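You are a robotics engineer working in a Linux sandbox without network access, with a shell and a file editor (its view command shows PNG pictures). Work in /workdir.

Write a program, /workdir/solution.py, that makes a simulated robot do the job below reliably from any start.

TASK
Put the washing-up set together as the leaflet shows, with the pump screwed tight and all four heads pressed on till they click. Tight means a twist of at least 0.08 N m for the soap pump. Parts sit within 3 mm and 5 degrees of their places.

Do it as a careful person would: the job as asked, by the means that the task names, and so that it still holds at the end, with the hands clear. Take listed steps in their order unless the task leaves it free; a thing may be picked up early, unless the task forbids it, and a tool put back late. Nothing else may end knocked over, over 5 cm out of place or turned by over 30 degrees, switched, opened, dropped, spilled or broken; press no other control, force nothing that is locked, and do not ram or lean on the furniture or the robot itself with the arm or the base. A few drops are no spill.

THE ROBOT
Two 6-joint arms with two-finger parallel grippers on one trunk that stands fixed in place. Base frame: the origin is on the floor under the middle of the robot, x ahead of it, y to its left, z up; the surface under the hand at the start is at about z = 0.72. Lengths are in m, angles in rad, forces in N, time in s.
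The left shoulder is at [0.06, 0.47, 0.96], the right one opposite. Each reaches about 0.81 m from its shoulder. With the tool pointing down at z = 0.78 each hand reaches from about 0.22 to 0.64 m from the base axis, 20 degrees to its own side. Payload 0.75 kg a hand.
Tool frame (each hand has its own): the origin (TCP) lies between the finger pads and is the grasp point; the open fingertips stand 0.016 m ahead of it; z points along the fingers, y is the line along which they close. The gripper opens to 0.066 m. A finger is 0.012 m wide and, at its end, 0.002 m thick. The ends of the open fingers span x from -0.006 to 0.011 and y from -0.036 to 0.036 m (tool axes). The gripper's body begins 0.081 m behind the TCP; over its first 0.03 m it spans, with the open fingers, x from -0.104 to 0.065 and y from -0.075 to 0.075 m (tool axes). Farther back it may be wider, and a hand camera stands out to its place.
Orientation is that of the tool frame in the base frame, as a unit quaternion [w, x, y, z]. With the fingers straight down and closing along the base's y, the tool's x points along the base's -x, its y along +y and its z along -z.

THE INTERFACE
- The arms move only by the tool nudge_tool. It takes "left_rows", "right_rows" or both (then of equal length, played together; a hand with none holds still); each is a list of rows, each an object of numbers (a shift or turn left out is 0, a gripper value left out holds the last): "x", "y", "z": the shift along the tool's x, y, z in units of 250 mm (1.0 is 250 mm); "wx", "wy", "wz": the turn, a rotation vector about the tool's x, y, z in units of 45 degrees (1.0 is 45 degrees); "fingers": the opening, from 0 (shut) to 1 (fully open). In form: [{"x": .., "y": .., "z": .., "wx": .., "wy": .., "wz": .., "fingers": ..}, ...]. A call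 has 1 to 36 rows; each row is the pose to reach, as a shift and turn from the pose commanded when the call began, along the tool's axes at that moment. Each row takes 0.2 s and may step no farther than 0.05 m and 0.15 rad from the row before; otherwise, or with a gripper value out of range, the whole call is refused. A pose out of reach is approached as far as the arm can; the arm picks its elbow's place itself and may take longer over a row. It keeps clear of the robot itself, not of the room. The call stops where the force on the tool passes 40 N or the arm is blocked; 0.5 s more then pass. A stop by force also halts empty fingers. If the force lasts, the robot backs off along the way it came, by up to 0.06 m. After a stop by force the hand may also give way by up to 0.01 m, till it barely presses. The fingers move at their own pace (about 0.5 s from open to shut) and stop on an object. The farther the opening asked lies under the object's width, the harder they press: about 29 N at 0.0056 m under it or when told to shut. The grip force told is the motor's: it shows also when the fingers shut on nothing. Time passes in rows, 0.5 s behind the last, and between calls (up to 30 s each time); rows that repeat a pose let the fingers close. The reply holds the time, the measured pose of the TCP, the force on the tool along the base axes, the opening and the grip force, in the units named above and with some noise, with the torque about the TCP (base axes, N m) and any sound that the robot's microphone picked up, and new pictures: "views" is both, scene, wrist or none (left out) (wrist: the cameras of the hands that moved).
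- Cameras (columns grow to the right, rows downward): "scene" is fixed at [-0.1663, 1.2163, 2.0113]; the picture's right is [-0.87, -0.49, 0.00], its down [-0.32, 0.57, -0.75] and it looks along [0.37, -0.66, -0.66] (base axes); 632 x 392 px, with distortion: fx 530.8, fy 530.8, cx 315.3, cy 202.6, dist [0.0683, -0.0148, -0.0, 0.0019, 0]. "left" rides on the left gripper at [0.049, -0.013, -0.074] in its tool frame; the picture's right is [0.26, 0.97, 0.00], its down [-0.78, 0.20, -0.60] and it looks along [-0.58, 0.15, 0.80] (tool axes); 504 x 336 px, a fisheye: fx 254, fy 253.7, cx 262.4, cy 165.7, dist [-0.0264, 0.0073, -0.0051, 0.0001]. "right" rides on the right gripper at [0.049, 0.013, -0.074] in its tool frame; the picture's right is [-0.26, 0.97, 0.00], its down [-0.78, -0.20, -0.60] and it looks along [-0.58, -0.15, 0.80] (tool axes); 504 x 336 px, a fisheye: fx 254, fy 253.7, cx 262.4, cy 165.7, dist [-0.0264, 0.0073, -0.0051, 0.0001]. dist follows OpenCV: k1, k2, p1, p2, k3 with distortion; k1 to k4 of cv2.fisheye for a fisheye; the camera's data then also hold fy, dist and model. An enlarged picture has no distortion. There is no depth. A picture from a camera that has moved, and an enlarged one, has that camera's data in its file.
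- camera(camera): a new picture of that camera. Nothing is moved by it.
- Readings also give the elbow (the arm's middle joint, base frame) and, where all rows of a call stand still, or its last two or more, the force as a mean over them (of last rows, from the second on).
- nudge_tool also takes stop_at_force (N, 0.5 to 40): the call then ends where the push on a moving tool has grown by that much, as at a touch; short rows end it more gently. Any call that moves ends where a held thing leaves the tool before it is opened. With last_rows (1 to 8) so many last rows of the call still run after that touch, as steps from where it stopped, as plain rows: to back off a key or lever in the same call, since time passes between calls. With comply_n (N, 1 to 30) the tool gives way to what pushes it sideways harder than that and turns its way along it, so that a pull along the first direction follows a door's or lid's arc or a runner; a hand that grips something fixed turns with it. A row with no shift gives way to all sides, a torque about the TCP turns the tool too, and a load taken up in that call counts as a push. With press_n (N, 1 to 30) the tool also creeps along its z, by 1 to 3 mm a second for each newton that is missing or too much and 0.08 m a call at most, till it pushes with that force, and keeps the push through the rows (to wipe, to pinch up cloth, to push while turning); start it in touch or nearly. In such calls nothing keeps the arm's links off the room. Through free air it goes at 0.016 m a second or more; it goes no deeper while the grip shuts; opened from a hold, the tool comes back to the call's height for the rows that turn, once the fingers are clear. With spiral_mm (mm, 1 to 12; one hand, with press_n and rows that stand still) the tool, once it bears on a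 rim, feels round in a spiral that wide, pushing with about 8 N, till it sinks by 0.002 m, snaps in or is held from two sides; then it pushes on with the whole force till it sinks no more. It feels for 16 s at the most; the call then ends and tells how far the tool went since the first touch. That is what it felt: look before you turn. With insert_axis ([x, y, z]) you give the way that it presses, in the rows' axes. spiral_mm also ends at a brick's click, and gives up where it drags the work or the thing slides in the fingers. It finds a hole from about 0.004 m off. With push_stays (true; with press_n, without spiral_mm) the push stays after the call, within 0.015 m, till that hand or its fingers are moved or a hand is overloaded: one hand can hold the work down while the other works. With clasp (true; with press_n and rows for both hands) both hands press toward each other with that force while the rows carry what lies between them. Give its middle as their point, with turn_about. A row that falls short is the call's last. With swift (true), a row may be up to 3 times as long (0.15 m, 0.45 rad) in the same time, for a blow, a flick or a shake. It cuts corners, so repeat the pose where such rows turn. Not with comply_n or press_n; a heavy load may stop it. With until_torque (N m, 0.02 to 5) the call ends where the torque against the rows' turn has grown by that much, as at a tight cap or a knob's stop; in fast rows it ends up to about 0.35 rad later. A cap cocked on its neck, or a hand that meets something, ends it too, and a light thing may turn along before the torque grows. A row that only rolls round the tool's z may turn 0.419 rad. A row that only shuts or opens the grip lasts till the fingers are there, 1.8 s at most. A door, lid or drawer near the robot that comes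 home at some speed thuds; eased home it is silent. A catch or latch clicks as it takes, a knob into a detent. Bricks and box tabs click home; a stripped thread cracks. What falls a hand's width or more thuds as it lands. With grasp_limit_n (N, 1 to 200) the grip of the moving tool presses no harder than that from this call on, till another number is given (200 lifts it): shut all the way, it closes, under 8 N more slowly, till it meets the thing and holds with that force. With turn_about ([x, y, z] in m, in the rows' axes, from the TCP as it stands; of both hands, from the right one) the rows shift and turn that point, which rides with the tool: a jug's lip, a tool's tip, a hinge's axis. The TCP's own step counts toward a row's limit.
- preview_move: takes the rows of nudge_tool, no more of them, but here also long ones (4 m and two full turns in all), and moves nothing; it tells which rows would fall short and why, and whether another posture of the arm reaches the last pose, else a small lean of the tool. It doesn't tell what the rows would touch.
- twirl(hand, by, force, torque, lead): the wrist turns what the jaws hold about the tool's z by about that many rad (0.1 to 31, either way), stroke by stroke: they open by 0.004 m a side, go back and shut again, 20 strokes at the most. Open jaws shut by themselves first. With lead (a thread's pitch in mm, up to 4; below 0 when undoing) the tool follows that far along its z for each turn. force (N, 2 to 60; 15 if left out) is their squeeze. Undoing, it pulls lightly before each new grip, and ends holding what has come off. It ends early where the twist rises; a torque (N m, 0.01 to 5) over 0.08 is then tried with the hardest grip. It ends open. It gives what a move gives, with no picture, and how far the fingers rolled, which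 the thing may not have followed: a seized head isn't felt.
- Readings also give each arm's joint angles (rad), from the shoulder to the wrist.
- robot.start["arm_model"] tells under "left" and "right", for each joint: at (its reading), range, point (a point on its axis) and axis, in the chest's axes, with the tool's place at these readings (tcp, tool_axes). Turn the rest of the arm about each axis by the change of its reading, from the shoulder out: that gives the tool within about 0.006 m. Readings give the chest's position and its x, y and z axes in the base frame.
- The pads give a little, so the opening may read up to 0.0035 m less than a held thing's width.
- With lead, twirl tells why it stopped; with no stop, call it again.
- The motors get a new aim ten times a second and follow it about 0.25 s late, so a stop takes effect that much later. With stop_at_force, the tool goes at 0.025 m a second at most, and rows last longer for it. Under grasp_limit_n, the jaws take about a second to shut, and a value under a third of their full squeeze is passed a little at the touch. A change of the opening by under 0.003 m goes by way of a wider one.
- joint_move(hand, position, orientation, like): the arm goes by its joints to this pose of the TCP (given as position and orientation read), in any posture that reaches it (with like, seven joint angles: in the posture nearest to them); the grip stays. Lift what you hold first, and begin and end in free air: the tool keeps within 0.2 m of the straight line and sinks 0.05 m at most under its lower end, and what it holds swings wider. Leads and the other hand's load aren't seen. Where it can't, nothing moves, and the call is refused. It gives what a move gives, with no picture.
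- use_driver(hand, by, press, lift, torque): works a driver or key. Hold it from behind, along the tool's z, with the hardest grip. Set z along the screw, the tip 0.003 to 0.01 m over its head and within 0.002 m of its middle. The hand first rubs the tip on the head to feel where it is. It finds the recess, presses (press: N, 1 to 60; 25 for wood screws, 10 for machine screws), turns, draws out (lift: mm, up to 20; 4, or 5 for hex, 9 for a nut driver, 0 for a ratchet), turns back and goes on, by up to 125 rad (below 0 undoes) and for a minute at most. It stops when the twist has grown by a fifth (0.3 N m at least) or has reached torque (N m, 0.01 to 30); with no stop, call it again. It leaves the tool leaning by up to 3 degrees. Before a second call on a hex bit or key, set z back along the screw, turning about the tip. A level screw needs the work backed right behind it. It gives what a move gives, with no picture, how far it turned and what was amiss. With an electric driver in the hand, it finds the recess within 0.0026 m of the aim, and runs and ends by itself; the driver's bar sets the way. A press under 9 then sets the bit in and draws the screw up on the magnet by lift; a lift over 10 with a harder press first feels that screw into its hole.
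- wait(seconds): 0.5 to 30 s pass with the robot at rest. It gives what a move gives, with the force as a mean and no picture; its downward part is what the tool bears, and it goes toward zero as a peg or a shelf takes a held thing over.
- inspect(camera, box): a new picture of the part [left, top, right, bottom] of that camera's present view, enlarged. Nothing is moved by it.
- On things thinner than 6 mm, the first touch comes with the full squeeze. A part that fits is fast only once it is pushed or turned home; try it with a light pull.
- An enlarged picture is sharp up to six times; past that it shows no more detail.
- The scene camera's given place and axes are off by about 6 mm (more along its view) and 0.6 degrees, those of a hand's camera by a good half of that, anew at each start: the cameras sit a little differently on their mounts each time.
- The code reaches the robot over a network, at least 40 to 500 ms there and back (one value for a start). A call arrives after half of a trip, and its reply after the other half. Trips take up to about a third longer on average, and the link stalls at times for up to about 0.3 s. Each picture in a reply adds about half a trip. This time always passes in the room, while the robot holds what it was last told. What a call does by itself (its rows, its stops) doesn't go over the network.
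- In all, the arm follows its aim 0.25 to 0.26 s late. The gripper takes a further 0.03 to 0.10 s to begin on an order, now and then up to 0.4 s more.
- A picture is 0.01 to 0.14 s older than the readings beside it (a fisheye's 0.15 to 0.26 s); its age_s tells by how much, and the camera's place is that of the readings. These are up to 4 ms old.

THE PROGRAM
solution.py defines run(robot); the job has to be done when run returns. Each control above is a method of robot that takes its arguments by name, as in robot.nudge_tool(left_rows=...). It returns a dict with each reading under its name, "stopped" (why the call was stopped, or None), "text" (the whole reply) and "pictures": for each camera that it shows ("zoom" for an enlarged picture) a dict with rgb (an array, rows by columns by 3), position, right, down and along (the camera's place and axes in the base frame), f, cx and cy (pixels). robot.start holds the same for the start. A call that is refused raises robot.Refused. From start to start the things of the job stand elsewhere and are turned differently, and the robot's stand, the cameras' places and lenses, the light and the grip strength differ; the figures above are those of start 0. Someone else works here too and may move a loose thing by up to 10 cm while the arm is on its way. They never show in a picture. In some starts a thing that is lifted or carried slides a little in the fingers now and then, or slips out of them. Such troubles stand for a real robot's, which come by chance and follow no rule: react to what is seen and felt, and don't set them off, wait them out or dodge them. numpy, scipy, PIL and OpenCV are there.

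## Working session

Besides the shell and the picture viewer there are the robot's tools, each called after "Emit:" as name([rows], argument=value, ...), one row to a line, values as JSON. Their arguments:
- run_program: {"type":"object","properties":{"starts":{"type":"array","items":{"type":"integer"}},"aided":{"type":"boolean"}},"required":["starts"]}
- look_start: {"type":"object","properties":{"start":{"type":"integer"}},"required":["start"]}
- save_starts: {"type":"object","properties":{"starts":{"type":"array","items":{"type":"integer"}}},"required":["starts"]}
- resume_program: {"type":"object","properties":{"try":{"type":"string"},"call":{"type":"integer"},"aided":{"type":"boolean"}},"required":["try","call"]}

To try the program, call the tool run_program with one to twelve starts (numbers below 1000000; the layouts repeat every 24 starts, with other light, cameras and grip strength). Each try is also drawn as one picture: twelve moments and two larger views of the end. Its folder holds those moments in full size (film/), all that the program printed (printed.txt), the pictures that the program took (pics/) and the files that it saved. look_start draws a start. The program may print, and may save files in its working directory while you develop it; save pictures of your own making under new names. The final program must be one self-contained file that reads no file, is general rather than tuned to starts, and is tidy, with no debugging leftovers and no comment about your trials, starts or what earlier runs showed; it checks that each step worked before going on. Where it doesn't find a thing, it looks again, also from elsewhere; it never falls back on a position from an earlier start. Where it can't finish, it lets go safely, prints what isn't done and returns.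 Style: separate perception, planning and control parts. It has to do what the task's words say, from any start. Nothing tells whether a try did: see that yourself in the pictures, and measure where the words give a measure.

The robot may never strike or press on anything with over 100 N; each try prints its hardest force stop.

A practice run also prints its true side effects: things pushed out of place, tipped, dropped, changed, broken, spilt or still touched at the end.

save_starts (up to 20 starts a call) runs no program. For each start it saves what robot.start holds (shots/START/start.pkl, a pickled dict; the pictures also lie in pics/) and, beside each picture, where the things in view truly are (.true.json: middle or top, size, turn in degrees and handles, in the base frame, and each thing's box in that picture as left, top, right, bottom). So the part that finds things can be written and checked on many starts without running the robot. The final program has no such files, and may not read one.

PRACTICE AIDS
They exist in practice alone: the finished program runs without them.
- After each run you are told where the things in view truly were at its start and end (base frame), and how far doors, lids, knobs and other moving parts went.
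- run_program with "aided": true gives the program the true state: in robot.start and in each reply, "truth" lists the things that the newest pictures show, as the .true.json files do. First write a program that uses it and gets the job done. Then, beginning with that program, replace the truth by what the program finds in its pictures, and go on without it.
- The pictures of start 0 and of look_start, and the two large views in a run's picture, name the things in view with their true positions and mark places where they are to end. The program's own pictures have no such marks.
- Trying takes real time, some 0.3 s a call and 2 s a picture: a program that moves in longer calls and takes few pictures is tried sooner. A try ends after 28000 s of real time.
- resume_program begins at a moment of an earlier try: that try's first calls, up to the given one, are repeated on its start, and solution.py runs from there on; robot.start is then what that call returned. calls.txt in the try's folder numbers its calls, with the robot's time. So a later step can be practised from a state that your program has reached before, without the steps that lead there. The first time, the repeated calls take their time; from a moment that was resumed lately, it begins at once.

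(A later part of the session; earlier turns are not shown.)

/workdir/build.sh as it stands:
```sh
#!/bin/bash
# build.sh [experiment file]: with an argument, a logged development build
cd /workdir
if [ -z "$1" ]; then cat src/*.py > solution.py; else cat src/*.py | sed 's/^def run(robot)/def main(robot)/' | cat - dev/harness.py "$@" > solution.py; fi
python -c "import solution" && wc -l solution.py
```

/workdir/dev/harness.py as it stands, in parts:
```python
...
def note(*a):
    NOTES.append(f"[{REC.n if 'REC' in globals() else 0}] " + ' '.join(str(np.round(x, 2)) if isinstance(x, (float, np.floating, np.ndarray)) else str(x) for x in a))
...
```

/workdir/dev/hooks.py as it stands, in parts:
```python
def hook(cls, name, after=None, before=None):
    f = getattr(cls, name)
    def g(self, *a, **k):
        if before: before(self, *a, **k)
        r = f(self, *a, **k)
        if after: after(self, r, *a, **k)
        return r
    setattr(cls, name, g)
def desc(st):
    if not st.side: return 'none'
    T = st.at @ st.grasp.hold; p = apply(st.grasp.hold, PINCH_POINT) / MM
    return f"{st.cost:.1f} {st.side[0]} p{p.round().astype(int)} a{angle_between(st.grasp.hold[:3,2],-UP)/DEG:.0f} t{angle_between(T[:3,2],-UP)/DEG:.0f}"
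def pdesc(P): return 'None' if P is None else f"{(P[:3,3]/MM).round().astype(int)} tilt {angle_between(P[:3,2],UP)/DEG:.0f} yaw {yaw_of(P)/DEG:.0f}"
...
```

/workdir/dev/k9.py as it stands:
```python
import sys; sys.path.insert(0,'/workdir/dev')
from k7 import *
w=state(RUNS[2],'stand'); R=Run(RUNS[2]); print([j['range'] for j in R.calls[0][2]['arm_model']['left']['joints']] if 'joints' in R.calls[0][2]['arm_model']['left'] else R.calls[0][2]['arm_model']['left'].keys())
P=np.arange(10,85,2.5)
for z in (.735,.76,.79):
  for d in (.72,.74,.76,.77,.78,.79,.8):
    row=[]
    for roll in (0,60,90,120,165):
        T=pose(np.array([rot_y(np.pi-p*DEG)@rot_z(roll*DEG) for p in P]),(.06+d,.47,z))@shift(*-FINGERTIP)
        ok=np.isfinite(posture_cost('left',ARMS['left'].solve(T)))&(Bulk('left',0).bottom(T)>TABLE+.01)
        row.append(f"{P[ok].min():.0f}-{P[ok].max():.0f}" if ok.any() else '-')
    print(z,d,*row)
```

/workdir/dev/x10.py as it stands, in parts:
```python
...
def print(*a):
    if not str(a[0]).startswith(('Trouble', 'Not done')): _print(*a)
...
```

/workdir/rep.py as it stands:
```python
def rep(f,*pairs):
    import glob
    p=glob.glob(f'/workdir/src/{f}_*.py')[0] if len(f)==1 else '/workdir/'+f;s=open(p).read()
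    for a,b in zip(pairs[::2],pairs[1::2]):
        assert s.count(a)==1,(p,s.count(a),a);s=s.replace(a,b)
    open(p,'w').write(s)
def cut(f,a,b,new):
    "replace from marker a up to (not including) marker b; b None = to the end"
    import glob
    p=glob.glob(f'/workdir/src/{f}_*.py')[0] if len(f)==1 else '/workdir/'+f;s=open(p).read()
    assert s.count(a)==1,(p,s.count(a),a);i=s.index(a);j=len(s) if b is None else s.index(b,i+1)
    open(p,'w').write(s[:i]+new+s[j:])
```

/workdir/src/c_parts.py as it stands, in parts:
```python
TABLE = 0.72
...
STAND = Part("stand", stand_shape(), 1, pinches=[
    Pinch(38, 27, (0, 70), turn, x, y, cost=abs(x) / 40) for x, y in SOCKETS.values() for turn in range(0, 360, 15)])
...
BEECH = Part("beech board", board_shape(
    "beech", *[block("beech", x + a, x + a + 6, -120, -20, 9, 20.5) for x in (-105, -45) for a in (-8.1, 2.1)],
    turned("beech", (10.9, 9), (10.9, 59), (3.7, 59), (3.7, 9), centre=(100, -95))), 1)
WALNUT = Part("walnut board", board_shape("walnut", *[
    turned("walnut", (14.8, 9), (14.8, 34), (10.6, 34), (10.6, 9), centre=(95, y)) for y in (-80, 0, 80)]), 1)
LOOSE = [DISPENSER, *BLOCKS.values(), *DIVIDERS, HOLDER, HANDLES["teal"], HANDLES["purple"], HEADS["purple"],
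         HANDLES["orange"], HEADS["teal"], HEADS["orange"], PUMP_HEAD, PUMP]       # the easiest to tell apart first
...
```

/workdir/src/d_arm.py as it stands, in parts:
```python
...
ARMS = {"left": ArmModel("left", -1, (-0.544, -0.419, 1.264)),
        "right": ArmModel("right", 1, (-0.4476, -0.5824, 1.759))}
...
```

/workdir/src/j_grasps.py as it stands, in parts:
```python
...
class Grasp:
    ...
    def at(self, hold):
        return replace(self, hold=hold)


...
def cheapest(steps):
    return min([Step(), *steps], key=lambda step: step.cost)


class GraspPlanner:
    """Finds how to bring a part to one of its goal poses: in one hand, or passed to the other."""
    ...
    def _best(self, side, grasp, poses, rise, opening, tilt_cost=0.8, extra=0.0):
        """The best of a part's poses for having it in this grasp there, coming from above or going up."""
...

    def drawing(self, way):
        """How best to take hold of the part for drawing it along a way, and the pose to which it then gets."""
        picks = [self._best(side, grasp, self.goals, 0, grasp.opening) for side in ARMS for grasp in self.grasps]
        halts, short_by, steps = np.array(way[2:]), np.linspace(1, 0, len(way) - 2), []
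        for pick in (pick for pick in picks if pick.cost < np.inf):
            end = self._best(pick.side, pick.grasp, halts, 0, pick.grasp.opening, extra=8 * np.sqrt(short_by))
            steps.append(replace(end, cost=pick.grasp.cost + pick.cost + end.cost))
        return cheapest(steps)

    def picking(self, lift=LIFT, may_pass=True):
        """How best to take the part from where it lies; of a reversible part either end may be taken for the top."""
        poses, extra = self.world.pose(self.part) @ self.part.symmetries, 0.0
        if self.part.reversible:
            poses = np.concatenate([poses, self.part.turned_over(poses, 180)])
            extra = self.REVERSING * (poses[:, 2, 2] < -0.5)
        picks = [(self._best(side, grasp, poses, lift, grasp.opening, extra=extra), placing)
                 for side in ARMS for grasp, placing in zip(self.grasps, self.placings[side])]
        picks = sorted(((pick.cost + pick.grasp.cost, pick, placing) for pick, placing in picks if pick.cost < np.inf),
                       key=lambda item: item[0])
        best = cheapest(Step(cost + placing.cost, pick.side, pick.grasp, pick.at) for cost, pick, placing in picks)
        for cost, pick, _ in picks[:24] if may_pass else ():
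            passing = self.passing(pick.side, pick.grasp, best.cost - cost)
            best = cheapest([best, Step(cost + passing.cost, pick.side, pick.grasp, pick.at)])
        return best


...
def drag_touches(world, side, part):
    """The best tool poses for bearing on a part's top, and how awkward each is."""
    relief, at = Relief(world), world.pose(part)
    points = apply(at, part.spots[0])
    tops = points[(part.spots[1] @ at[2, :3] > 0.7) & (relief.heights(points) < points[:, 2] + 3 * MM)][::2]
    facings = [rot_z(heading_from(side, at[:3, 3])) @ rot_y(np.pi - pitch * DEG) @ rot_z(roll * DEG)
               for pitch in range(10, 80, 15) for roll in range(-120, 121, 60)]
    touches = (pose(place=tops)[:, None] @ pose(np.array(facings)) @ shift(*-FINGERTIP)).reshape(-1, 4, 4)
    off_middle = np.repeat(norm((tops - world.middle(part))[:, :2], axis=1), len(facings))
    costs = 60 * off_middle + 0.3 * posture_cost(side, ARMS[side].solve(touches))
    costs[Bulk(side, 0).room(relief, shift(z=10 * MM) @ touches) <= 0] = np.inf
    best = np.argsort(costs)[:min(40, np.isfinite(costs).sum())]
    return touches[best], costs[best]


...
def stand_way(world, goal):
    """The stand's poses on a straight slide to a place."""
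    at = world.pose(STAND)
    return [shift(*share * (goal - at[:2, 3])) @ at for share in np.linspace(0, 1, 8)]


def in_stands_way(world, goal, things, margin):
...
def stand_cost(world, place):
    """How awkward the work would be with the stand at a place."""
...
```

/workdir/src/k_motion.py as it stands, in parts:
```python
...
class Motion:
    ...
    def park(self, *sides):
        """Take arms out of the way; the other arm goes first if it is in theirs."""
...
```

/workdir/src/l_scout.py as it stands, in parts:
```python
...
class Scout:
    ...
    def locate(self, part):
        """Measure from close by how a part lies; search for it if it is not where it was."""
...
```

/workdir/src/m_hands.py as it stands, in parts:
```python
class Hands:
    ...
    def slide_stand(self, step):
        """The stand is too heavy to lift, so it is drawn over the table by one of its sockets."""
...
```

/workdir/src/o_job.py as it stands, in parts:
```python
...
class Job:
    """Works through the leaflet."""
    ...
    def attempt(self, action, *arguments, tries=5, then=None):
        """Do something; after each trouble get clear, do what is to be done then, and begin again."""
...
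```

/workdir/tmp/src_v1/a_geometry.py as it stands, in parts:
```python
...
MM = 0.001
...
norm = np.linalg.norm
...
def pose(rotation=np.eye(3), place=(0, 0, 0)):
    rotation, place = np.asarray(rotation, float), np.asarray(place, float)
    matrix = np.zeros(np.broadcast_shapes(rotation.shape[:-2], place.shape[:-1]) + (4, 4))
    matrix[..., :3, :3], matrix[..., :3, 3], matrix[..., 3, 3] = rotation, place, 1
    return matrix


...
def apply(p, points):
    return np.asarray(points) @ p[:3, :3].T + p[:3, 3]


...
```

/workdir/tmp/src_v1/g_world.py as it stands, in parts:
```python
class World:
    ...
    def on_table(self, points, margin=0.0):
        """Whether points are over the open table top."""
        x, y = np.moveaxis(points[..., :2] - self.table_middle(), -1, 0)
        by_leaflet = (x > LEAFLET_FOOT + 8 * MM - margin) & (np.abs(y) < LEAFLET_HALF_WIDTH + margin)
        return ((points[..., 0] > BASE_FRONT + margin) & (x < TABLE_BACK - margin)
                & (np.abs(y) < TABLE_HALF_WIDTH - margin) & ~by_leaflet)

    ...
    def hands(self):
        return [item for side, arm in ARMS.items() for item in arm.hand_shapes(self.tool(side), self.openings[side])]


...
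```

```bash
cd /workdir && sed -n 20,84p src/d_arm.py; sed -i "s/^w=state.*/R=Run(RUNS[2]); print(R.calls[0][2]['arm_model']['left']['range']); Arm.HIGH[1]=float(sys.argv[1]); Arm.LOW[4]=float(sys.argv[2])/; s/for roll in (0,60,90,120,165)/for roll in (0,60,120)/; s/(.735,.76,.79)/(.735,.77)/; s/(.72,.74,.76,.77,.78,.79,.8)/(.73,.74,.75,.76,.77)/" dev/k9.py; python dev/k9.py 1.29 0.05
```

```text
class ArmModel:
    """The nominal build of one arm: its joints, its hand and its camera."""

    UPPER_ARM = np.array([0.06, 0.0, 0.3])
    FOREARM = 0.3
    HAND = 0.1997
    LOW = np.array([-2.0, -0.33, 0.38, -2.7, 0.2, -2.95])
    HIGH = np.array([2.4, 1.2, 3.0, 2.7, 2.15, 2.95])
    STIFFNESS = np.array([200, 260, 230, 100, 90, 30])      # N m per rad
    PARKED = np.array([0.2, -0.15, 1.6, 0.0, 1.5, 0.0])

    def __init__(self, side, sign, camera_turn):
        self.side, self.sign = side, sign
        self.shoulder = np.array([0.06, -0.47 * sign, 0.96])
        self.mount = pose(rot(camera_turn), np.array([48.6, 12.85 * sign, -74.0]) * MM)
        self.tool, self.camera = f"{side} tool", f"{side} camera"
        self.body = Shape(block("hand", -14, 20, -75, 75, -92, -68), block("hand", -32, 32, -30, 30, -215, -92),
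                          block("hand", 20, 66, 13 * sign - 11, 13 * sign + 11, -96, -76),
                          block("hand", -105, -32, -24, 24, -135, -80))
        self.body_points = self.body.scatter(170)[0]

    def steps(self, joints):
        """Each link's pose in the link before it, and the tool's in the last link."""
        q, s = np.moveaxis(np.asarray(joints), -1, 0), self.sign
        return [pose(rot_z(s * q[0])), pose(rot_y(q[1])) @ shift(*self.UPPER_ARM),
                pose(rot_y(q[2])) @ shift(z=self.FOREARM), pose(rot_z(s * q[3])), pose(rot_y(q[4])),
                pose(rot_z(s * q[5])) @ shift(z=self.HAND)]

    def forward(self, joints):
        tool = shift(*self.shoulder)
        for step in self.steps(joints):
            tool = tool @ step
        return tool

    def jacobian(self, joints, point=np.zeros(3)):
        """How a point that rides with the tool moves with each joint."""
        tools = self.forward(joints + 1e-5 * np.eye(7, 6)) @ shift(*point)
        return (tools[:6, :3, 3] - tools[6, :3, 3]).T / 1e-5

    def solve(self, tool):
        """Joint angles for tool poses; a pose too far away gives a straight elbow."""
        wrist = tool[..., :3, 3] - self.HAND * tool[..., :3, 2] - self.shoulder
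        upper, crook = norm(self.UPPER_ARM), np.arctan2(self.UPPER_ARM[0], self.UPPER_ARM[2])
        heading = np.arctan2(wrist[..., 1], wrist[..., 0])
        cosine = (np.sum(wrist ** 2, axis=-1) - upper ** 2 - self.FOREARM ** 2) / (2 * upper * self.FOREARM)
        bend = np.arccos(np.clip(cosine, -1, 1))
        lean = (np.arctan2(norm(wrist[..., :2], axis=-1), wrist[..., 2])
                - np.arctan2(self.FOREARM * np.sin(bend), upper + self.FOREARM * np.cos(bend)))
        m = np.swapaxes(rot_z(heading) @ rot_y(lean + bend), -1, -2) @ tool[..., :3, :3]
        return np.stack([self.sign * heading, lean - crook, bend + crook,
                         self.sign * np.arctan2(m[..., 1, 2], m[..., 0, 2]), np.arccos(np.clip(m[..., 2, 2], -1, 1)),
                         self.sign * np.arctan2(m[..., 2, 1], -m[..., 2, 0])], axis=-1)

    def ease(self, joints):
        """How far the nearest joint stays from its limit; negative out of reach."""
        return np.minimum(joints - self.LOW, self.HIGH - joints).min(axis=-1)

    def hand_shapes(self, tool, opening):
        return [(FINGERS[s], tool @ shift(y=s * opening / 2)) for s in (-1, 1)] + [(self.body, tool)]


ARMS = {"left": ArmModel("left", -1, (-0.544, -0.419, 1.264)),
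        "right": ArmModel("right", 1, (-0.4476, -0.5824, 1.759))}
OTHER = {"left": "right", "right": "left"}
[[-3.05433, 3.05433], [-1.81514, 1.22173], [0.0, 0.0], [0.03491, 3.10669], [-3.05433, 3.05433], [-1.8326, 2.19911], [-3.05433, 3.05433]]Traceback (most recent call last):
  File "/workdir/dev/k9.py", line 3, in <module>
    R=Run(RUNS[2]); print(R.calls[0][2]['arm_model']['left']['range']); Arm.HIGH[1]=float(sys.argv[1]); Arm.LOW[4]=float(sys.argv[2])
                                                                        ^^^
NameError: name 'Arm' is not defined
```

```bash
cd /workdir && sed -i 's/Arm\.HIGH/ArmModel.HIGH/; s/Arm\.LOW/ArmModel.LOW/' dev/k9.py; python dev/k9.py 1.25 0.05 | tail -10; grep -n "def play" -B1 -A28 src/k_motion.py | cut -c1-130
```

```text
0.735 0.73 48-52 48-52 48-50
0.735 0.74 - - -
0.735 0.75 - - -
0.735 0.76 - - -
0.735 0.77 - - -
0.77 0.73 42-55 40-52 40-52
0.77 0.74 48-55 45-55 45-55
0.77 0.75 52-58 52-58 50-58
0.77 0.76 - - -
0.77 0.77 - - -
94-
95:    def play(self, paths, opening=None, **options):
96-        """Send each arm along its path of joint angles."""
97-        paths = {side: self._aims(side, path) for side, path in paths.items()}
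98-        count = max(len(path) for path in paths.values())
99-        for first in range(0, count, self.ROWS):
100-            rows = range(first, min(first + self.ROWS, count))
101-            aims = {side: [path[min(k, len(path) - 1)] for k in rows] for side, path in paths.items()}
102-            self._call({side: self._rows(side, aims[side], opening) for side in aims}, options)
103-            cut_short = self.reply["stopped"]
104-            for side in aims:
105-                self.servos[side].aim = aims[side][-1]
106-                if self.reply["stopped"] or f"{side} hand out of reach" in self.reply["text"]:
107-                    self.servos[side].restart(self.world.joints[side])
108-                    cut_short = cut_short or "out of reach"
109-            if cut_short:
110-                raise (Trouble if self.reply["stopped"] else NoWay)(f"a move ended early: {cut_short}")
111-
112-    def travel(self, goals, opening=None):
113-        """Bring tools to their goals through free air."""
114-        relief = Relief(self.world)
115-        paths = {side: plan_route(self.world, relief, side, goal, len(goals) == 1) for side, goal in goals.items()}
116-        if any(path is None for path in paths.values()):
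117-            raise NoWay("an arm has no free way to where it should go")
118-        self.play({side: [*path, path[-1]] for side, path in paths.items()}, opening)
119-        for side in goals:
120-            self.learn(side)
121-
122-    def park(self, *sides):
123-        """Take arms out of the way; the other arm goes first if it is in theirs."""
```

```bash
cd /workdir && python - <<'E'
from rep import *
rep('j', "for pitch in range(10, 80, 15) for roll", "for pitch in (10, 25, 40, 48) for roll")
E
cat > dev/x12.py <<'E'
# push the stand far away, then have it fetched back
hook(Hands, 'slide_stand', lambda s, r, st: note('SLID', pdesc(s.world.pose(STAND))), lambda s, st: note('SLIDE', desc(st), 'from', pdesc(s.world.pose(STAND)), 'to', pdesc(st.at)))
def main(robot):
    job = Job(robot); w = job.world
    for part in job.attempt(job.scout.take_stock, tries=3):
        with suppress(Trouble): job.attempt(job.scout.locate, part, tries=1)
    def away():
        for k in range(2):
            job.scout.locate(STAND); at = w.pose(STAND); best = None
            for p in np.mgrid[.5:.64:.005, -.08:.06:.005].reshape(2, -1).T:
                d = min(norm(p - a.shoulder[:2]) for a in ARMS.values())
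                if norm(p - at[:2, 3]) < .1 and w.on_table(apply(pose(at[:3, :3], (*p, TABLE)), STAND.shape.corners), .012).all() and (best is None or d > best[0]) and not in_stands_way(w, p, (BEECH, WALNUT, *LOOSE), 8 * MM): best = d, p
            if best is None or norm(best[1] - at[:2, 3]) < .012: return
            st = GraspPlanner(w, STAND, at, 0, exact=False).drawing(stand_way(w, best[1]))
            if st.side: job.hands.slide_stand(st)
    job.attempt(away); job.motion.park(*ARMS); print('away', pdesc(w.pose(STAND)))
    job.attempt(job.bring_stand_near); print('back', pdesc(w.pose(STAND)), stand_cost(w, w.pose(STAND)[:2, 3]))
E
./build.sh dev/hooks.py dev/x12.py
```

```text
3190 solution.py
```

Emit:
run_program(starts=[45,29,39,40,35,37], aided=true)

```text
start 45: the program ran to its end; ended at 359 s after 194 calls; force stops 0; side effects: none; picture: runs/051_start45/film.png
truly, at the start (base frame, m): stone sink stand middle [0.544, 0.022, 0.748], turned 95.0 degrees; white sponge holder middle [0.602, 0.44, 0.757], turned -1.0 degrees; green divider middle [0.442, 0.225, 0.768], turned -90.0 degrees; green divider middle [0.502, 0.225, 0.768], turned -90.0 degrees; green soap dispenser middle [0.562, 0.274, 0.779], turned 68.0 degrees; pink sponge block middle [0.46, 0.299, 0.771], turned -142.0 degrees; blue scouring block middle [0.287, 0.29, 0.762], turned -60.0 degrees; teal tipped brush handle middle [0.645, -0.385, 0.784], turned -90.0 degrees; orange tipped brush handle middle [0.645, -0.225, 0.784], turned -90.0 degrees; purple tipped brush handle middle [0.645, -0.305, 0.784], turned -90.0 degrees; soap pump middle [0.716, 0.344, 0.735], turned 176.0 degrees; pump head middle [0.369, 0.363, 0.73], turned 88.0 degrees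; teal bottle brush head middle [0.422, -0.015, 0.755], turned 138.0 degrees; orange pot brush head middle [0.39, -0.122, 0.745], turned 153.0 degrees; purple sponge head middle [0.386, -0.216, 0.753], turned -69.0 degrees; walnut drying board middle [0.55, -0.305, 0.737], turned -90.0 degrees
truly, at the end (base frame, m): stone sink stand middle [0.338, 0.013, 0.748], turned 56.0 degrees; white sponge holder middle [0.602, 0.44, 0.757], turned -1.0 degrees; green divider middle [0.442, 0.225, 0.768], turned -90.0 degrees; green divider middle [0.502, 0.225, 0.768], turned -90.0 degrees; green soap dispenser middle [0.562, 0.274, 0.779], turned 68.0 degrees; pink sponge block middle [0.46, 0.299, 0.771], turned -142.0 degrees; blue scouring block middle [0.287, 0.29, 0.762], turned -60.0 degrees; teal tipped brush handle middle [0.645, -0.385, 0.784], turned -90.0 degrees; orange tipped brush handle middle [0.645, -0.225, 0.784], turned -90.0 degrees; purple tipped brush handle middle [0.645, -0.305, 0.784], turned -90.0 degrees; soap pump middle [0.716, 0.344, 0.735], turned 176.0 degrees; pump head middle [0.369, 0.363, 0.73], turned 88.0 degrees; teal bottle brush head middle [0.474, -0.225, 0.764], turned 123.0 degrees; orange pot brush head middle [0.473, -0.326, 0.754], turned 126.0 degrees; purple sponge head middle [0.386, -0.216, 0.753], turned -69.0 degrees; beech drying board middle [0.55, 0.295, 0.749], turned -90.0 degrees
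away [595   4 720] tilt 0 yaw 93
Trouble: the stand is not where it was.
back [334  15 720] tilt 0 yaw 57 3.0435524498813855
calls 194 real 524 in calls 418 cpu 74 MB 232

start 29: the program ran to its end; ended at 497 s after 280 calls; force stops 0; side effects: none; picture: runs/051_start29/film.png
truly, at the start (base frame, m): stone sink stand middle [0.562, -0.031, 0.748], turned -66.0 degrees; white sponge holder middle [0.623, 0.421, 0.76], turned 97.0 degrees; green divider middle [0.443, 0.225, 0.768], turned -90.0 degrees; green divider middle [0.502, 0.225, 0.768], turned -90.0 degrees; green soap dispenser middle [0.358, 0.101, 0.77], turned -80.0 degrees; pink sponge block middle [0.364, 0.181, 0.762], turned -80.0 degrees; blue scouring block middle [0.364, 0.376, 0.734], turned -66.0 degrees; teal tipped brush handle middle [0.645, -0.385, 0.784], turned -90.0 degrees; orange tipped brush handle middle [0.645, -0.225, 0.784], turned -90.0 degrees; purple tipped brush handle middle [0.645, -0.305, 0.784], turned -90.0 degrees; soap pump middle [0.37, 0.03, 0.735], turned -32.0 degrees; pump head middle [0.544, 0.134, 0.73], turned 1.0 degrees; teal bottle brush head middle [0.348, -0.076, 0.755], turned -43.0 degrees; orange pot brush head middle [0.457, -0.252, 0.754], turned -153.0 degrees; purple sponge head middle [0.586, -0.362, 0.762], turned -4.0 degrees; beech drying board middle [0.55, 0.295, 0.749], turned -90.0 degrees
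truly, at the end (base frame, m): stone sink stand middle [0.35, 0.011, 0.748], turned -37.0 degrees; white sponge holder middle [0.623, 0.421, 0.76], turned 97.0 degrees; green divider middle [0.443, 0.225, 0.768], turned -90.0 degrees; green divider middle [0.502, 0.225, 0.768], turned -90.0 degrees; green soap dispenser middle [0.503, 0.373, 0.779], turned -30.0 degrees; pink sponge block middle [0.364, 0.181, 0.762], turned -80.0 degrees; blue scouring block middle [0.364, 0.376, 0.734], turned -66.0 degrees; teal tipped brush handle middle [0.645, -0.385, 0.784], turned -90.0 degrees; orange tipped brush handle middle [0.645, -0.225, 0.784], turned -90.0 degrees; purple tipped brush handle middle [0.645, -0.305, 0.784], turned -90.0 degrees; soap pump middle [0.516, -0.296, 0.745], turned -60.0 degrees; pump head middle [0.498, 0.467, 0.73], turned -59.0 degrees; teal bottle brush head middle [0.376, -0.203, 0.755], turned -58.0 degrees; orange pot brush head middle [0.457, -0.252, 0.754], turned -154.0 degrees; purple sponge head middle [0.586, -0.362, 0.762], turned -4.0 degrees; walnut drying board middle [0.55, -0.305, 0.737], turned -90.0 degrees
away [571   0 720] tilt 0 yaw -64
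Trouble: the dispenser slid in the fingers.
Trouble: the stand is not where it was.
back [344  15 720] tilt 0 yaw -37 2.366452414927917
calls 280 real 676 in calls 551 cpu 91 MB 237

start 39: the program ran to its end; ended at 387 s after 232 calls; force stops 0; side effects: none; picture: runs/051_start39/film.png
truly, at the start (base frame, m): stone sink stand middle [0.532, 0.007, 0.748], turned -94.0 degrees; white sponge holder middle [0.749, 0.304, 0.756], turned 31.0 degrees; green divider middle [0.443, 0.225, 0.768], turned -90.0 degrees; green divider middle [0.502, 0.225, 0.768], turned -90.0 degrees; green soap dispenser middle [0.601, 0.418, 0.779], turned -109.0 degrees; pink sponge block middle [0.296, 0.213, 0.762], turned 84.0 degrees; blue scouring block middle [0.448, 0.362, 0.771], turned 12.0 degrees; teal tipped brush handle middle [0.645, -0.385, 0.784], turned -90.0 degrees; orange tipped brush handle middle [0.645, -0.225, 0.784], turned -90.0 degrees; purple tipped brush handle middle [0.645, -0.305, 0.784], turned -90.0 degrees; soap pump middle [0.541, 0.466, 0.736], turned -158.0 degrees; pump head middle [0.409, 0.047, 0.73], turned -3.0 degrees; teal bottle brush head middle [0.347, -0.072, 0.755], turned -73.0 degrees; orange pot brush head middle [0.57, -0.339, 0.754], turned 90.0 degrees; purple sponge head middle [0.427, -0.334, 0.762], turned -158.0 degrees; beech drying board middle [0.55, 0.295, 0.749], turned -90.0 degrees
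truly, at the end (base frame, m): stone sink stand middle [0.345, 0.002, 0.748], turned 10.0 degrees; white sponge holder middle [0.749, 0.304, 0.756], turned 31.0 degrees; green divider middle [0.443, 0.225, 0.768], turned -90.0 degrees; green divider middle [0.502, 0.225, 0.768], turned -90.0 degrees; green soap dispenser middle [0.601, 0.418, 0.779], turned -109.0 degrees; pink sponge block middle [0.296, 0.213, 0.762], turned 84.0 degrees; blue scouring block middle [0.448, 0.362, 0.771], turned 12.0 degrees; teal tipped brush handle middle [0.645, -0.385, 0.784], turned -90.0 degrees; orange tipped brush handle middle [0.645, -0.225, 0.784], turned -90.0 degrees; purple tipped brush handle middle [0.645, -0.305, 0.784], turned -90.0 degrees; soap pump middle [0.541, 0.466, 0.736], turned -158.0 degrees; pump head middle [0.444, 0.448, 0.73], turned 60.0 degrees; teal bottle brush head middle [0.366, -0.199, 0.755], turned -90.0 degrees; orange pot brush head middle [0.57, -0.339, 0.754], turned 90.0 degrees; purple sponge head middle [0.427, -0.334, 0.762], turned -158.0 degrees; walnut drying board middle [0.55, -0.305, 0.737], turned -90.0 degrees
away [599   1 720] tilt 0 yaw -79
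Trouble: a move ended early: stopped in row 9 (left hand): the held thing left the tool; the commanded pose is now the measured one.
Trouble: the stand is not where it was.
back [345   2 720] tilt 0 yaw 10 4.627576107128595
calls 232 real 591 in calls 467 cpu 88 MB 242

start 40: the program ran to its end; ended at 206 s after 122 calls; force stops 0; side effects: none; picture: runs/051_start40/film.png
truly, at the start (base frame, m): stone sink stand middle [0.527, -0.004, 0.748], turned -136.0 degrees; white sponge holder middle [0.656, 0.417, 0.76], turned -111.0 degrees; green divider middle [0.443, 0.225, 0.768], turned -90.0 degrees; green divider middle [0.502, 0.225, 0.768], turned -90.0 degrees; green soap dispenser middle [0.481, 0.479, 0.77], turned 137.0 degrees; pink sponge block middle [0.663, 0.298, 0.771], turned 165.0 degrees; blue scouring block middle [0.334, 0.208, 0.762], turned -106.0 degrees; teal tipped brush handle middle [0.645, -0.385, 0.784], turned -90.0 degrees; orange tipped brush handle middle [0.645, -0.225, 0.784], turned -90.0 degrees; purple tipped brush handle middle [0.645, -0.305, 0.784], turned -90.0 degrees; soap pump middle [0.37, 0.314, 0.735], turned 23.0 degrees; pump head middle [0.562, 0.408, 0.739], turned 89.0 degrees; teal bottle brush head middle [0.429, -0.377, 0.764], turned 141.0 degrees; orange pot brush head middle [0.513, -0.229, 0.754], turned 128.0 degrees; purple sponge head middle [0.475, -0.466, 0.753], turned -147.0 degrees; walnut drying board middle [0.55, -0.305, 0.737], turned -90.0 degrees
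truly, at the end (base frame, m): stone sink stand middle [0.344, -0.014, 0.748], turned -145.0 degrees; white sponge holder middle [0.656, 0.417, 0.76], turned -111.0 degrees; green divider middle [0.443, 0.225, 0.768], turned -90.0 degrees; green divider middle [0.502, 0.225, 0.768], turned -90.0 degrees; green soap dispenser middle [0.481, 0.479, 0.77], turned 137.0 degrees; pink sponge block middle [0.663, 0.298, 0.771], turned 165.0 degrees; blue scouring block middle [0.334, 0.208, 0.762], turned -106.0 degrees; teal tipped brush handle middle [0.645, -0.385, 0.784], turned -90.0 degrees; orange tipped brush handle middle [0.645, -0.225, 0.784], turned -90.0 degrees; purple tipped brush handle middle [0.645, -0.305, 0.784], turned -90.0 degrees; soap pump middle [0.37, 0.314, 0.735], turned 23.0 degrees; pump head middle [0.562, 0.408, 0.739], turned 89.0 degrees; teal bottle brush head middle [0.429, -0.377, 0.764], turned 141.0 degrees; orange pot brush head middle [0.513, -0.229, 0.754], turned 128.0 degrees; purple sponge head middle [0.475, -0.466, 0.753], turned -147.0 degrees; beech drying board middle [0.55, 0.295, 0.749], turned -90.0 degrees
away [560   3 720] tilt 0 yaw -135
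back [344 -13 720] tilt 0 yaw -145 0.0015117881061960383
calls 122 real 356 in calls 259 cpu 55 MB 229

start 35: the program ran to its end; ended at 355 s after 222 calls; force stops 0; side effects: none; picture: runs/051_start35/film.png
truly, at the start (base frame, m): stone sink stand middle [0.542, -0.017, 0.748], turned 77.0 degrees; white sponge holder middle [0.715, 0.32, 0.757], turned 116.0 degrees; green divider middle [0.442, 0.225, 0.768], turned -90.0 degrees; green divider middle [0.502, 0.225, 0.768], turned -90.0 degrees; green soap dispenser middle [0.324, 0.325, 0.744], turned 12.0 degrees; pink sponge block middle [0.34, 0.018, 0.762], turned 86.0 degrees; blue scouring block middle [0.412, 0.088, 0.762], turned 86.0 degrees; teal tipped brush handle middle [0.645, -0.385, 0.784], turned -90.0 degrees; orange tipped brush handle middle [0.645, -0.225, 0.784], turned -90.0 degrees; purple tipped brush handle middle [0.645, -0.305, 0.784], turned -90.0 degrees; soap pump middle [0.566, 0.138, 0.734], turned -41.0 degrees; pump head middle [0.577, 0.456, 0.73], turned 15.0 degrees; teal bottle brush head middle [0.626, -0.456, 0.755], turned -179.0 degrees; orange pot brush head middle [0.506, -0.345, 0.754], turned 170.0 degrees; purple sponge head middle [0.433, -0.37, 0.762], turned 104.0 degrees; walnut drying board middle [0.55, -0.305, 0.737], turned -90.0 degrees
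truly, at the end (base frame, m): stone sink stand middle [0.328, 0.018, 0.748], turned 70.0 degrees; white sponge holder middle [0.715, 0.32, 0.757], turned 115.0 degrees; green divider middle [0.442, 0.225, 0.768], turned -90.0 degrees; green divider middle [0.502, 0.225, 0.768], turned -90.0 degrees; green soap dispenser middle [0.324, 0.325, 0.744], turned 12.0 degrees; pink sponge block middle [0.447, -0.227, 0.771], turned 30.0 degrees; blue scouring block middle [0.473, 0.322, 0.771], turned 150.0 degrees; teal tipped brush handle middle [0.645, -0.385, 0.784], turned -90.0 degrees; orange tipped brush handle middle [0.645, -0.225, 0.784], turned -90.0 degrees; purple tipped brush handle middle [0.645, -0.305, 0.784], turned -90.0 degrees; soap pump middle [0.495, 0.407, 0.743], turned 87.0 degrees; pump head middle [0.577, 0.456, 0.73], turned 15.0 degrees; teal bottle brush head middle [0.626, -0.456, 0.755], turned -179.0 degrees; orange pot brush head middle [0.506, -0.345, 0.754], turned 170.0 degrees; purple sponge head middle [0.433, -0.37, 0.762], turned 104.0 degrees; walnut drying board middle [0.55, -0.305, 0.737], turned -90.0 degrees
away [578 -37 720] tilt 0 yaw 65
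back [326  21 720] tilt 0 yaw 71 2.0477409449621784
calls 222 real 578 in calls 456 cpu 81 MB 240

start 37: the program ran to its end; ended at 392 s after 226 calls; force stops 0; side effects: none; picture: runs/051_start37/film.png
truly, at the start (base frame, m): stone sink stand middle [0.547, 0.01, 0.748], turned 93.0 degrees; white sponge holder middle [0.704, 0.371, 0.757], turned -91.0 degrees; green divider middle [0.442, 0.225, 0.768], turned -90.0 degrees; green divider middle [0.502, 0.225, 0.768], turned -90.0 degrees; green soap dispenser middle [0.495, 0.391, 0.779], turned 118.0 degrees; pink sponge block middle [0.619, 0.361, 0.771], turned -43.0 degrees; blue scouring block middle [0.416, 0.098, 0.762], turned -110.0 degrees; teal tipped brush handle middle [0.645, -0.385, 0.784], turned -90.0 degrees; orange tipped brush handle middle [0.645, -0.225, 0.784], turned -90.0 degrees; purple tipped brush handle middle [0.645, -0.305, 0.784], turned -90.0 degrees; soap pump middle [0.347, 0.123, 0.735], turned -84.0 degrees; pump head middle [0.608, 0.234, 0.739], turned 51.0 degrees; teal bottle brush head middle [0.32, -0.362, 0.738], turned 94.0 degrees; orange pot brush head middle [0.506, -0.34, 0.754], turned -27.0 degrees; purple sponge head middle [0.383, -0.132, 0.753], turned -172.0 degrees; walnut drying board middle [0.55, -0.305, 0.737], turned -90.0 degrees
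truly, at the end (base frame, m): stone sink stand middle [0.351, 0.008, 0.748], turned 47.0 degrees; white sponge holder middle [0.704, 0.371, 0.757], turned -91.0 degrees; green divider middle [0.442, 0.225, 0.768], turned -90.0 degrees; green divider middle [0.502, 0.225, 0.768], turned -90.0 degrees; green soap dispenser middle [0.495, 0.391, 0.779], turned 118.0 degrees; pink sponge block middle [0.619, 0.361, 0.771], turned -43.0 degrees; blue scouring block middle [0.37, 0.22, 0.762], turned 179.0 degrees; teal tipped brush handle middle [0.645, -0.385, 0.784], turned -90.0 degrees; orange tipped brush handle middle [0.645, -0.225, 0.784], turned -90.0 degrees; purple tipped brush handle middle [0.645, -0.305, 0.784], turned -90.0 degrees; soap pump middle [0.503, 0.481, 0.734], turned -119.0 degrees; pump head middle [0.608, 0.234, 0.739], turned 51.0 degrees; teal bottle brush head middle [0.32, -0.362, 0.738], turned 94.0 degrees; orange pot brush head middle [0.506, -0.34, 0.754], turned -27.0 degrees; purple sponge head middle [0.365, -0.21, 0.753], turned 174.0 degrees; beech drying board middle [0.55, 0.295, 0.749], turned -90.0 degrees
away [606  -1 720] tilt 0 yaw 86
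Trouble: a move ended early: stopped in row 1 (right hand): the held thing left the tool; the commanded pose is now the measured one.
back [352  17 720] tilt 0 yaw 48 4.8216329418782
calls 226 real 617 in calls 475 cpu 92 MB 241
```

```bash
cd /workdir && python - <<'E'
from rep import *
cut('j', "    def drawing(self, way):", "    def picking(", '''    def drawing(self, way):
        """How best to take hold of the part for drawing it along a way, and the pose to which it then gets.

        A grasp far from its middle would swing it round, and is only good for a first stretch.
        """
        picks = [self._best(side, grasp, self.goals, 0, grasp.opening) for side in ARMS for grasp in self.grasps]
        halts, short_by, steps = np.array(way[2:]), np.linspace(1, 0, len(way) - 2), []
        for pick in (pick for pick in picks if pick.cost < np.inf):
            extra = 8 * (np.sqrt(short_by) + pick.grasp.cost * (1 - short_by))
            end = self._best(pick.side, pick.grasp, halts, 0, pick.grasp.opening, extra=extra)
            steps.append(replace(end, cost=pick.grasp.cost + pick.cost + end.cost))
        return cheapest(steps)

''')
E
./build.sh dev/hooks.py dev/x12.py
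```

```text
3194 solution.py
```

Emit:
run_program(starts=[45,39,37], aided=true)

```text
start 45: the program ran to its end; ended at 358 s after 199 calls; force stops 0; side effects: none; picture: runs/052_start45/film.png
truly, at the start (base frame, m): stone sink stand middle [0.544, 0.022, 0.748], turned 95.0 degrees; white sponge holder middle [0.602, 0.44, 0.757], turned -1.0 degrees; green divider middle [0.442, 0.225, 0.768], turned -90.0 degrees; green divider middle [0.502, 0.225, 0.768], turned -90.0 degrees; green soap dispenser middle [0.562, 0.274, 0.779], turned 68.0 degrees; pink sponge block middle [0.46, 0.299, 0.771], turned -142.0 degrees; blue scouring block middle [0.287, 0.29, 0.762], turned -60.0 degrees; teal tipped brush handle middle [0.645, -0.385, 0.784], turned -90.0 degrees; orange tipped brush handle middle [0.645, -0.225, 0.784], turned -90.0 degrees; purple tipped brush handle middle [0.645, -0.305, 0.784], turned -90.0 degrees; soap pump middle [0.716, 0.344, 0.735], turned 176.0 degrees; pump head middle [0.369, 0.363, 0.73], turned 88.0 degrees; teal bottle brush head middle [0.422, -0.015, 0.755], turned 138.0 degrees; orange pot brush head middle [0.39, -0.122, 0.745], turned 153.0 degrees; purple sponge head middle [0.386, -0.216, 0.753], turned -69.0 degrees; walnut drying board middle [0.55, -0.305, 0.737], turned -90.0 degrees
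truly, at the end (base frame, m): stone sink stand middle [0.316, 0.032, 0.748], turned 85.0 degrees; white sponge holder middle [0.602, 0.44, 0.757], turned -1.0 degrees; green divider middle [0.442, 0.225, 0.768], turned -90.0 degrees; green divider middle [0.502, 0.225, 0.768], turned -90.0 degrees; green soap dispenser middle [0.562, 0.274, 0.779], turned 68.0 degrees; pink sponge block middle [0.46, 0.299, 0.771], turned -142.0 degrees; blue scouring block middle [0.287, 0.29, 0.762], turned -60.0 degrees; teal tipped brush handle middle [0.645, -0.385, 0.784], turned -90.0 degrees; orange tipped brush handle middle [0.645, -0.225, 0.784], turned -90.0 degrees; soap pump middle [0.716, 0.344, 0.735], turned 176.0 degrees; pump head middle [0.369, 0.363, 0.73], turned 88.0 degrees; teal bottle brush head middle [0.475, -0.224, 0.764], turned 122.0 degrees; orange pot brush head middle [0.473, -0.326, 0.754], turned 127.0 degrees; purple sponge head middle [0.386, -0.216, 0.753], turned -69.0 degrees; beech drying board middle [0.55, 0.295, 0.749], turned -90.0 degrees; leaflet middle [0.786, -0.005, 0.853], turned -90.0 degrees
away [602  -1 720] tilt 0 yaw 97
back [313  33 720] tilt 0 yaw 85 0.7818069562419232
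calls 199 real 473 in calls 390 cpu 74 MB 224

start 39: the program ran to its end; ended at 323 s after 192 calls; force stops 0; side effects: none; picture: runs/052_start39/film.png
truly, at the start (base frame, m): stone sink stand middle [0.532, 0.007, 0.748], turned -94.0 degrees; white sponge holder middle [0.749, 0.304, 0.756], turned 31.0 degrees; green divider middle [0.443, 0.225, 0.768], turned -90.0 degrees; green divider middle [0.502, 0.225, 0.768], turned -90.0 degrees; green soap dispenser middle [0.601, 0.418, 0.779], turned -109.0 degrees; pink sponge block middle [0.296, 0.213, 0.762], turned 84.0 degrees; blue scouring block middle [0.448, 0.362, 0.771], turned 12.0 degrees; teal tipped brush handle middle [0.645, -0.385, 0.784], turned -90.0 degrees; orange tipped brush handle middle [0.645, -0.225, 0.784], turned -90.0 degrees; purple tipped brush handle middle [0.645, -0.305, 0.784], turned -90.0 degrees; soap pump middle [0.541, 0.466, 0.736], turned -158.0 degrees; pump head middle [0.409, 0.047, 0.73], turned -3.0 degrees; teal bottle brush head middle [0.347, -0.072, 0.755], turned -73.0 degrees; orange pot brush head middle [0.57, -0.339, 0.754], turned 90.0 degrees; purple sponge head middle [0.427, -0.334, 0.762], turned -158.0 degrees; beech drying board middle [0.55, 0.295, 0.749], turned -90.0 degrees
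truly, at the end (base frame, m): stone sink stand middle [0.298, 0.003, 0.748], turned -85.0 degrees; white sponge holder middle [0.749, 0.304, 0.756], turned 31.0 degrees; green divider middle [0.443, 0.225, 0.768], turned -90.0 degrees; green divider middle [0.502, 0.225, 0.768], turned -90.0 degrees; green soap dispenser middle [0.601, 0.418, 0.779], turned -109.0 degrees; pink sponge block middle [0.296, 0.213, 0.762], turned 84.0 degrees; blue scouring block middle [0.448, 0.362, 0.771], turned 12.0 degrees; teal tipped brush handle middle [0.645, -0.385, 0.784], turned -90.0 degrees; orange tipped brush handle middle [0.645, -0.225, 0.784], turned -90.0 degrees; purple tipped brush handle middle [0.645, -0.305, 0.784], turned -90.0 degrees; soap pump middle [0.541, 0.466, 0.736], turned -158.0 degrees; pump head middle [0.47, 0.477, 0.73], turned 91.0 degrees; teal bottle brush head middle [0.369, -0.171, 0.755], turned -88.0 degrees; orange pot brush head middle [0.57, -0.339, 0.754], turned 90.0 degrees; purple sponge head middle [0.427, -0.334, 0.762], turned -158.0 degrees; walnut drying board middle [0.55, -0.305, 0.737], turned -90.0 degrees
away [554   4 720] tilt 0 yaw -92
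back [302   1 720] tilt 0 yaw -85 0.47309002015690815
calls 192 real 428 in calls 344 cpu 75 MB 235

start 37: the program ran to its end; ended at 352 s after 199 calls; force stops 0; side effects: none; picture: runs/052_start37/film.png
truly, at the start (base frame, m): stone sink stand middle [0.547, 0.01, 0.748], turned 93.0 degrees; white sponge holder middle [0.704, 0.371, 0.757], turned -91.0 degrees; green divider middle [0.442, 0.225, 0.768], turned -90.0 degrees; green divider middle [0.502, 0.225, 0.768], turned -90.0 degrees; green soap dispenser middle [0.495, 0.391, 0.779], turned 118.0 degrees; pink sponge block middle [0.619, 0.361, 0.771], turned -43.0 degrees; blue scouring block middle [0.416, 0.098, 0.762], turned -110.0 degrees; teal tipped brush handle middle [0.645, -0.385, 0.784], turned -90.0 degrees; orange tipped brush handle middle [0.645, -0.225, 0.784], turned -90.0 degrees; purple tipped brush handle middle [0.645, -0.305, 0.784], turned -90.0 degrees; soap pump middle [0.347, 0.123, 0.735], turned -84.0 degrees; pump head middle [0.608, 0.234, 0.739], turned 51.0 degrees; teal bottle brush head middle [0.32, -0.362, 0.738], turned 94.0 degrees; orange pot brush head middle [0.506, -0.34, 0.754], turned -27.0 degrees; purple sponge head middle [0.383, -0.132, 0.753], turned -172.0 degrees; walnut drying board middle [0.55, -0.305, 0.737], turned -90.0 degrees
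truly, at the end (base frame, m): stone sink stand middle [0.305, 0.023, 0.748], turned 89.0 degrees; white sponge holder middle [0.704, 0.371, 0.757], turned -91.0 degrees; green divider middle [0.442, 0.225, 0.768], turned -90.0 degrees; green divider middle [0.502, 0.225, 0.768], turned -90.0 degrees; green soap dispenser middle [0.495, 0.391, 0.779], turned 118.0 degrees; pink sponge block middle [0.619, 0.361, 0.771], turned -43.0 degrees; blue scouring block middle [0.372, 0.218, 0.762], turned 179.0 degrees; teal tipped brush handle middle [0.645, -0.385, 0.784], turned -90.0 degrees; orange tipped brush handle middle [0.645, -0.225, 0.784], turned -90.0 degrees; purple tipped brush handle middle [0.645, -0.305, 0.784], turned -90.0 degrees; soap pump middle [0.506, 0.482, 0.736], turned -121.0 degrees; pump head middle [0.608, 0.234, 0.739], turned 51.0 degrees; teal bottle brush head middle [0.32, -0.362, 0.738], turned 94.0 degrees; orange pot brush head middle [0.506, -0.34, 0.754], turned -27.0 degrees; purple sponge head middle [0.383, -0.132, 0.753], turned -172.0 degrees; beech drying board middle [0.55, 0.295, 0.749], turned -90.0 degrees
away [610  -3 720] tilt 0 yaw 90
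back [307  30 720] tilt 0 yaw 90 0.423506764377453
calls 199 real 469 in calls 379 cpu 81 MB 235
```

```bash
cd /workdir && for s in 45 39 37; do echo $s; grep "SLID\|TROUBLE" runs/052_start$s/notes.txt | cut -c1-130; done
```

```text
45
[69] SLIDE 1.0 r p[ 0 45 38] a30 t30 from [542  22 720] tilt 0 yaw 95 to [595   0 720] tilt 0 yaw 95
[87] SLID [599   1 720] tilt 0 yaw 96
[156] SLIDE 5.8 r p[ 0 45 38] a30 t30 from [601  -1 720] tilt 0 yaw 97 to [351  26 720] tilt 0 yaw 97
[176] SLID [353  22 720] tilt 0 yaw 84
[181] SLIDE 0.0 l p[ 0 45 38] a10 t10 from [350  22 720] tilt 0 yaw 82 to [312  30 720] tilt 0 yaw 82
[195] SLID [314  32 720] tilt 0 yaw 85
39
[69] SLIDE 10.1 r p[65 45 38] a30 t30 from [534   3 720] tilt 0 yaw -95 to [553   2 720] tilt 0 yaw -95
[84] SLID [546   7 720] tilt 0 yaw -89
[89] SLIDE 10.4 l p[-65  45  38] a40 t40 from [546   7 720] tilt 0 yaw -89 to [563   5 720] tilt 0 yaw -89
[102] SLID [554   4 720] tilt 0 yaw -92
[165] SLIDE 4.0 r p[ 0 45 38] a50 t50 from [554   4 720] tilt 0 yaw -92 to [303   0 720] tilt 0 yaw -92
[187] SLID [302   1 720] tilt 0 yaw -85
37
[69] SLIDE 0.9 r p[ 0 45 38] a40 t40 from [551  15 720] tilt 0 yaw 93 to [605   0 720] tilt 0 yaw 93
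[88] SLID [608  -1 720] tilt 0 yaw 90
[154] SLIDE 6.2 r p[ 0 45 38] a40 t40 from [610  -3 720] tilt 0 yaw 90 to [389  31 720] tilt 0 yaw 90
[176] SLID [384  34 720] tilt 0 yaw 95
[181] SLIDE 0.1 l p[ 0 45 38] a10 t10 from [382  35 720] tilt 0 yaw 94 to [306  30 720] tilt 0 yaw 94
[195] SLID [308  29 720] tilt 0 yaw 90
```

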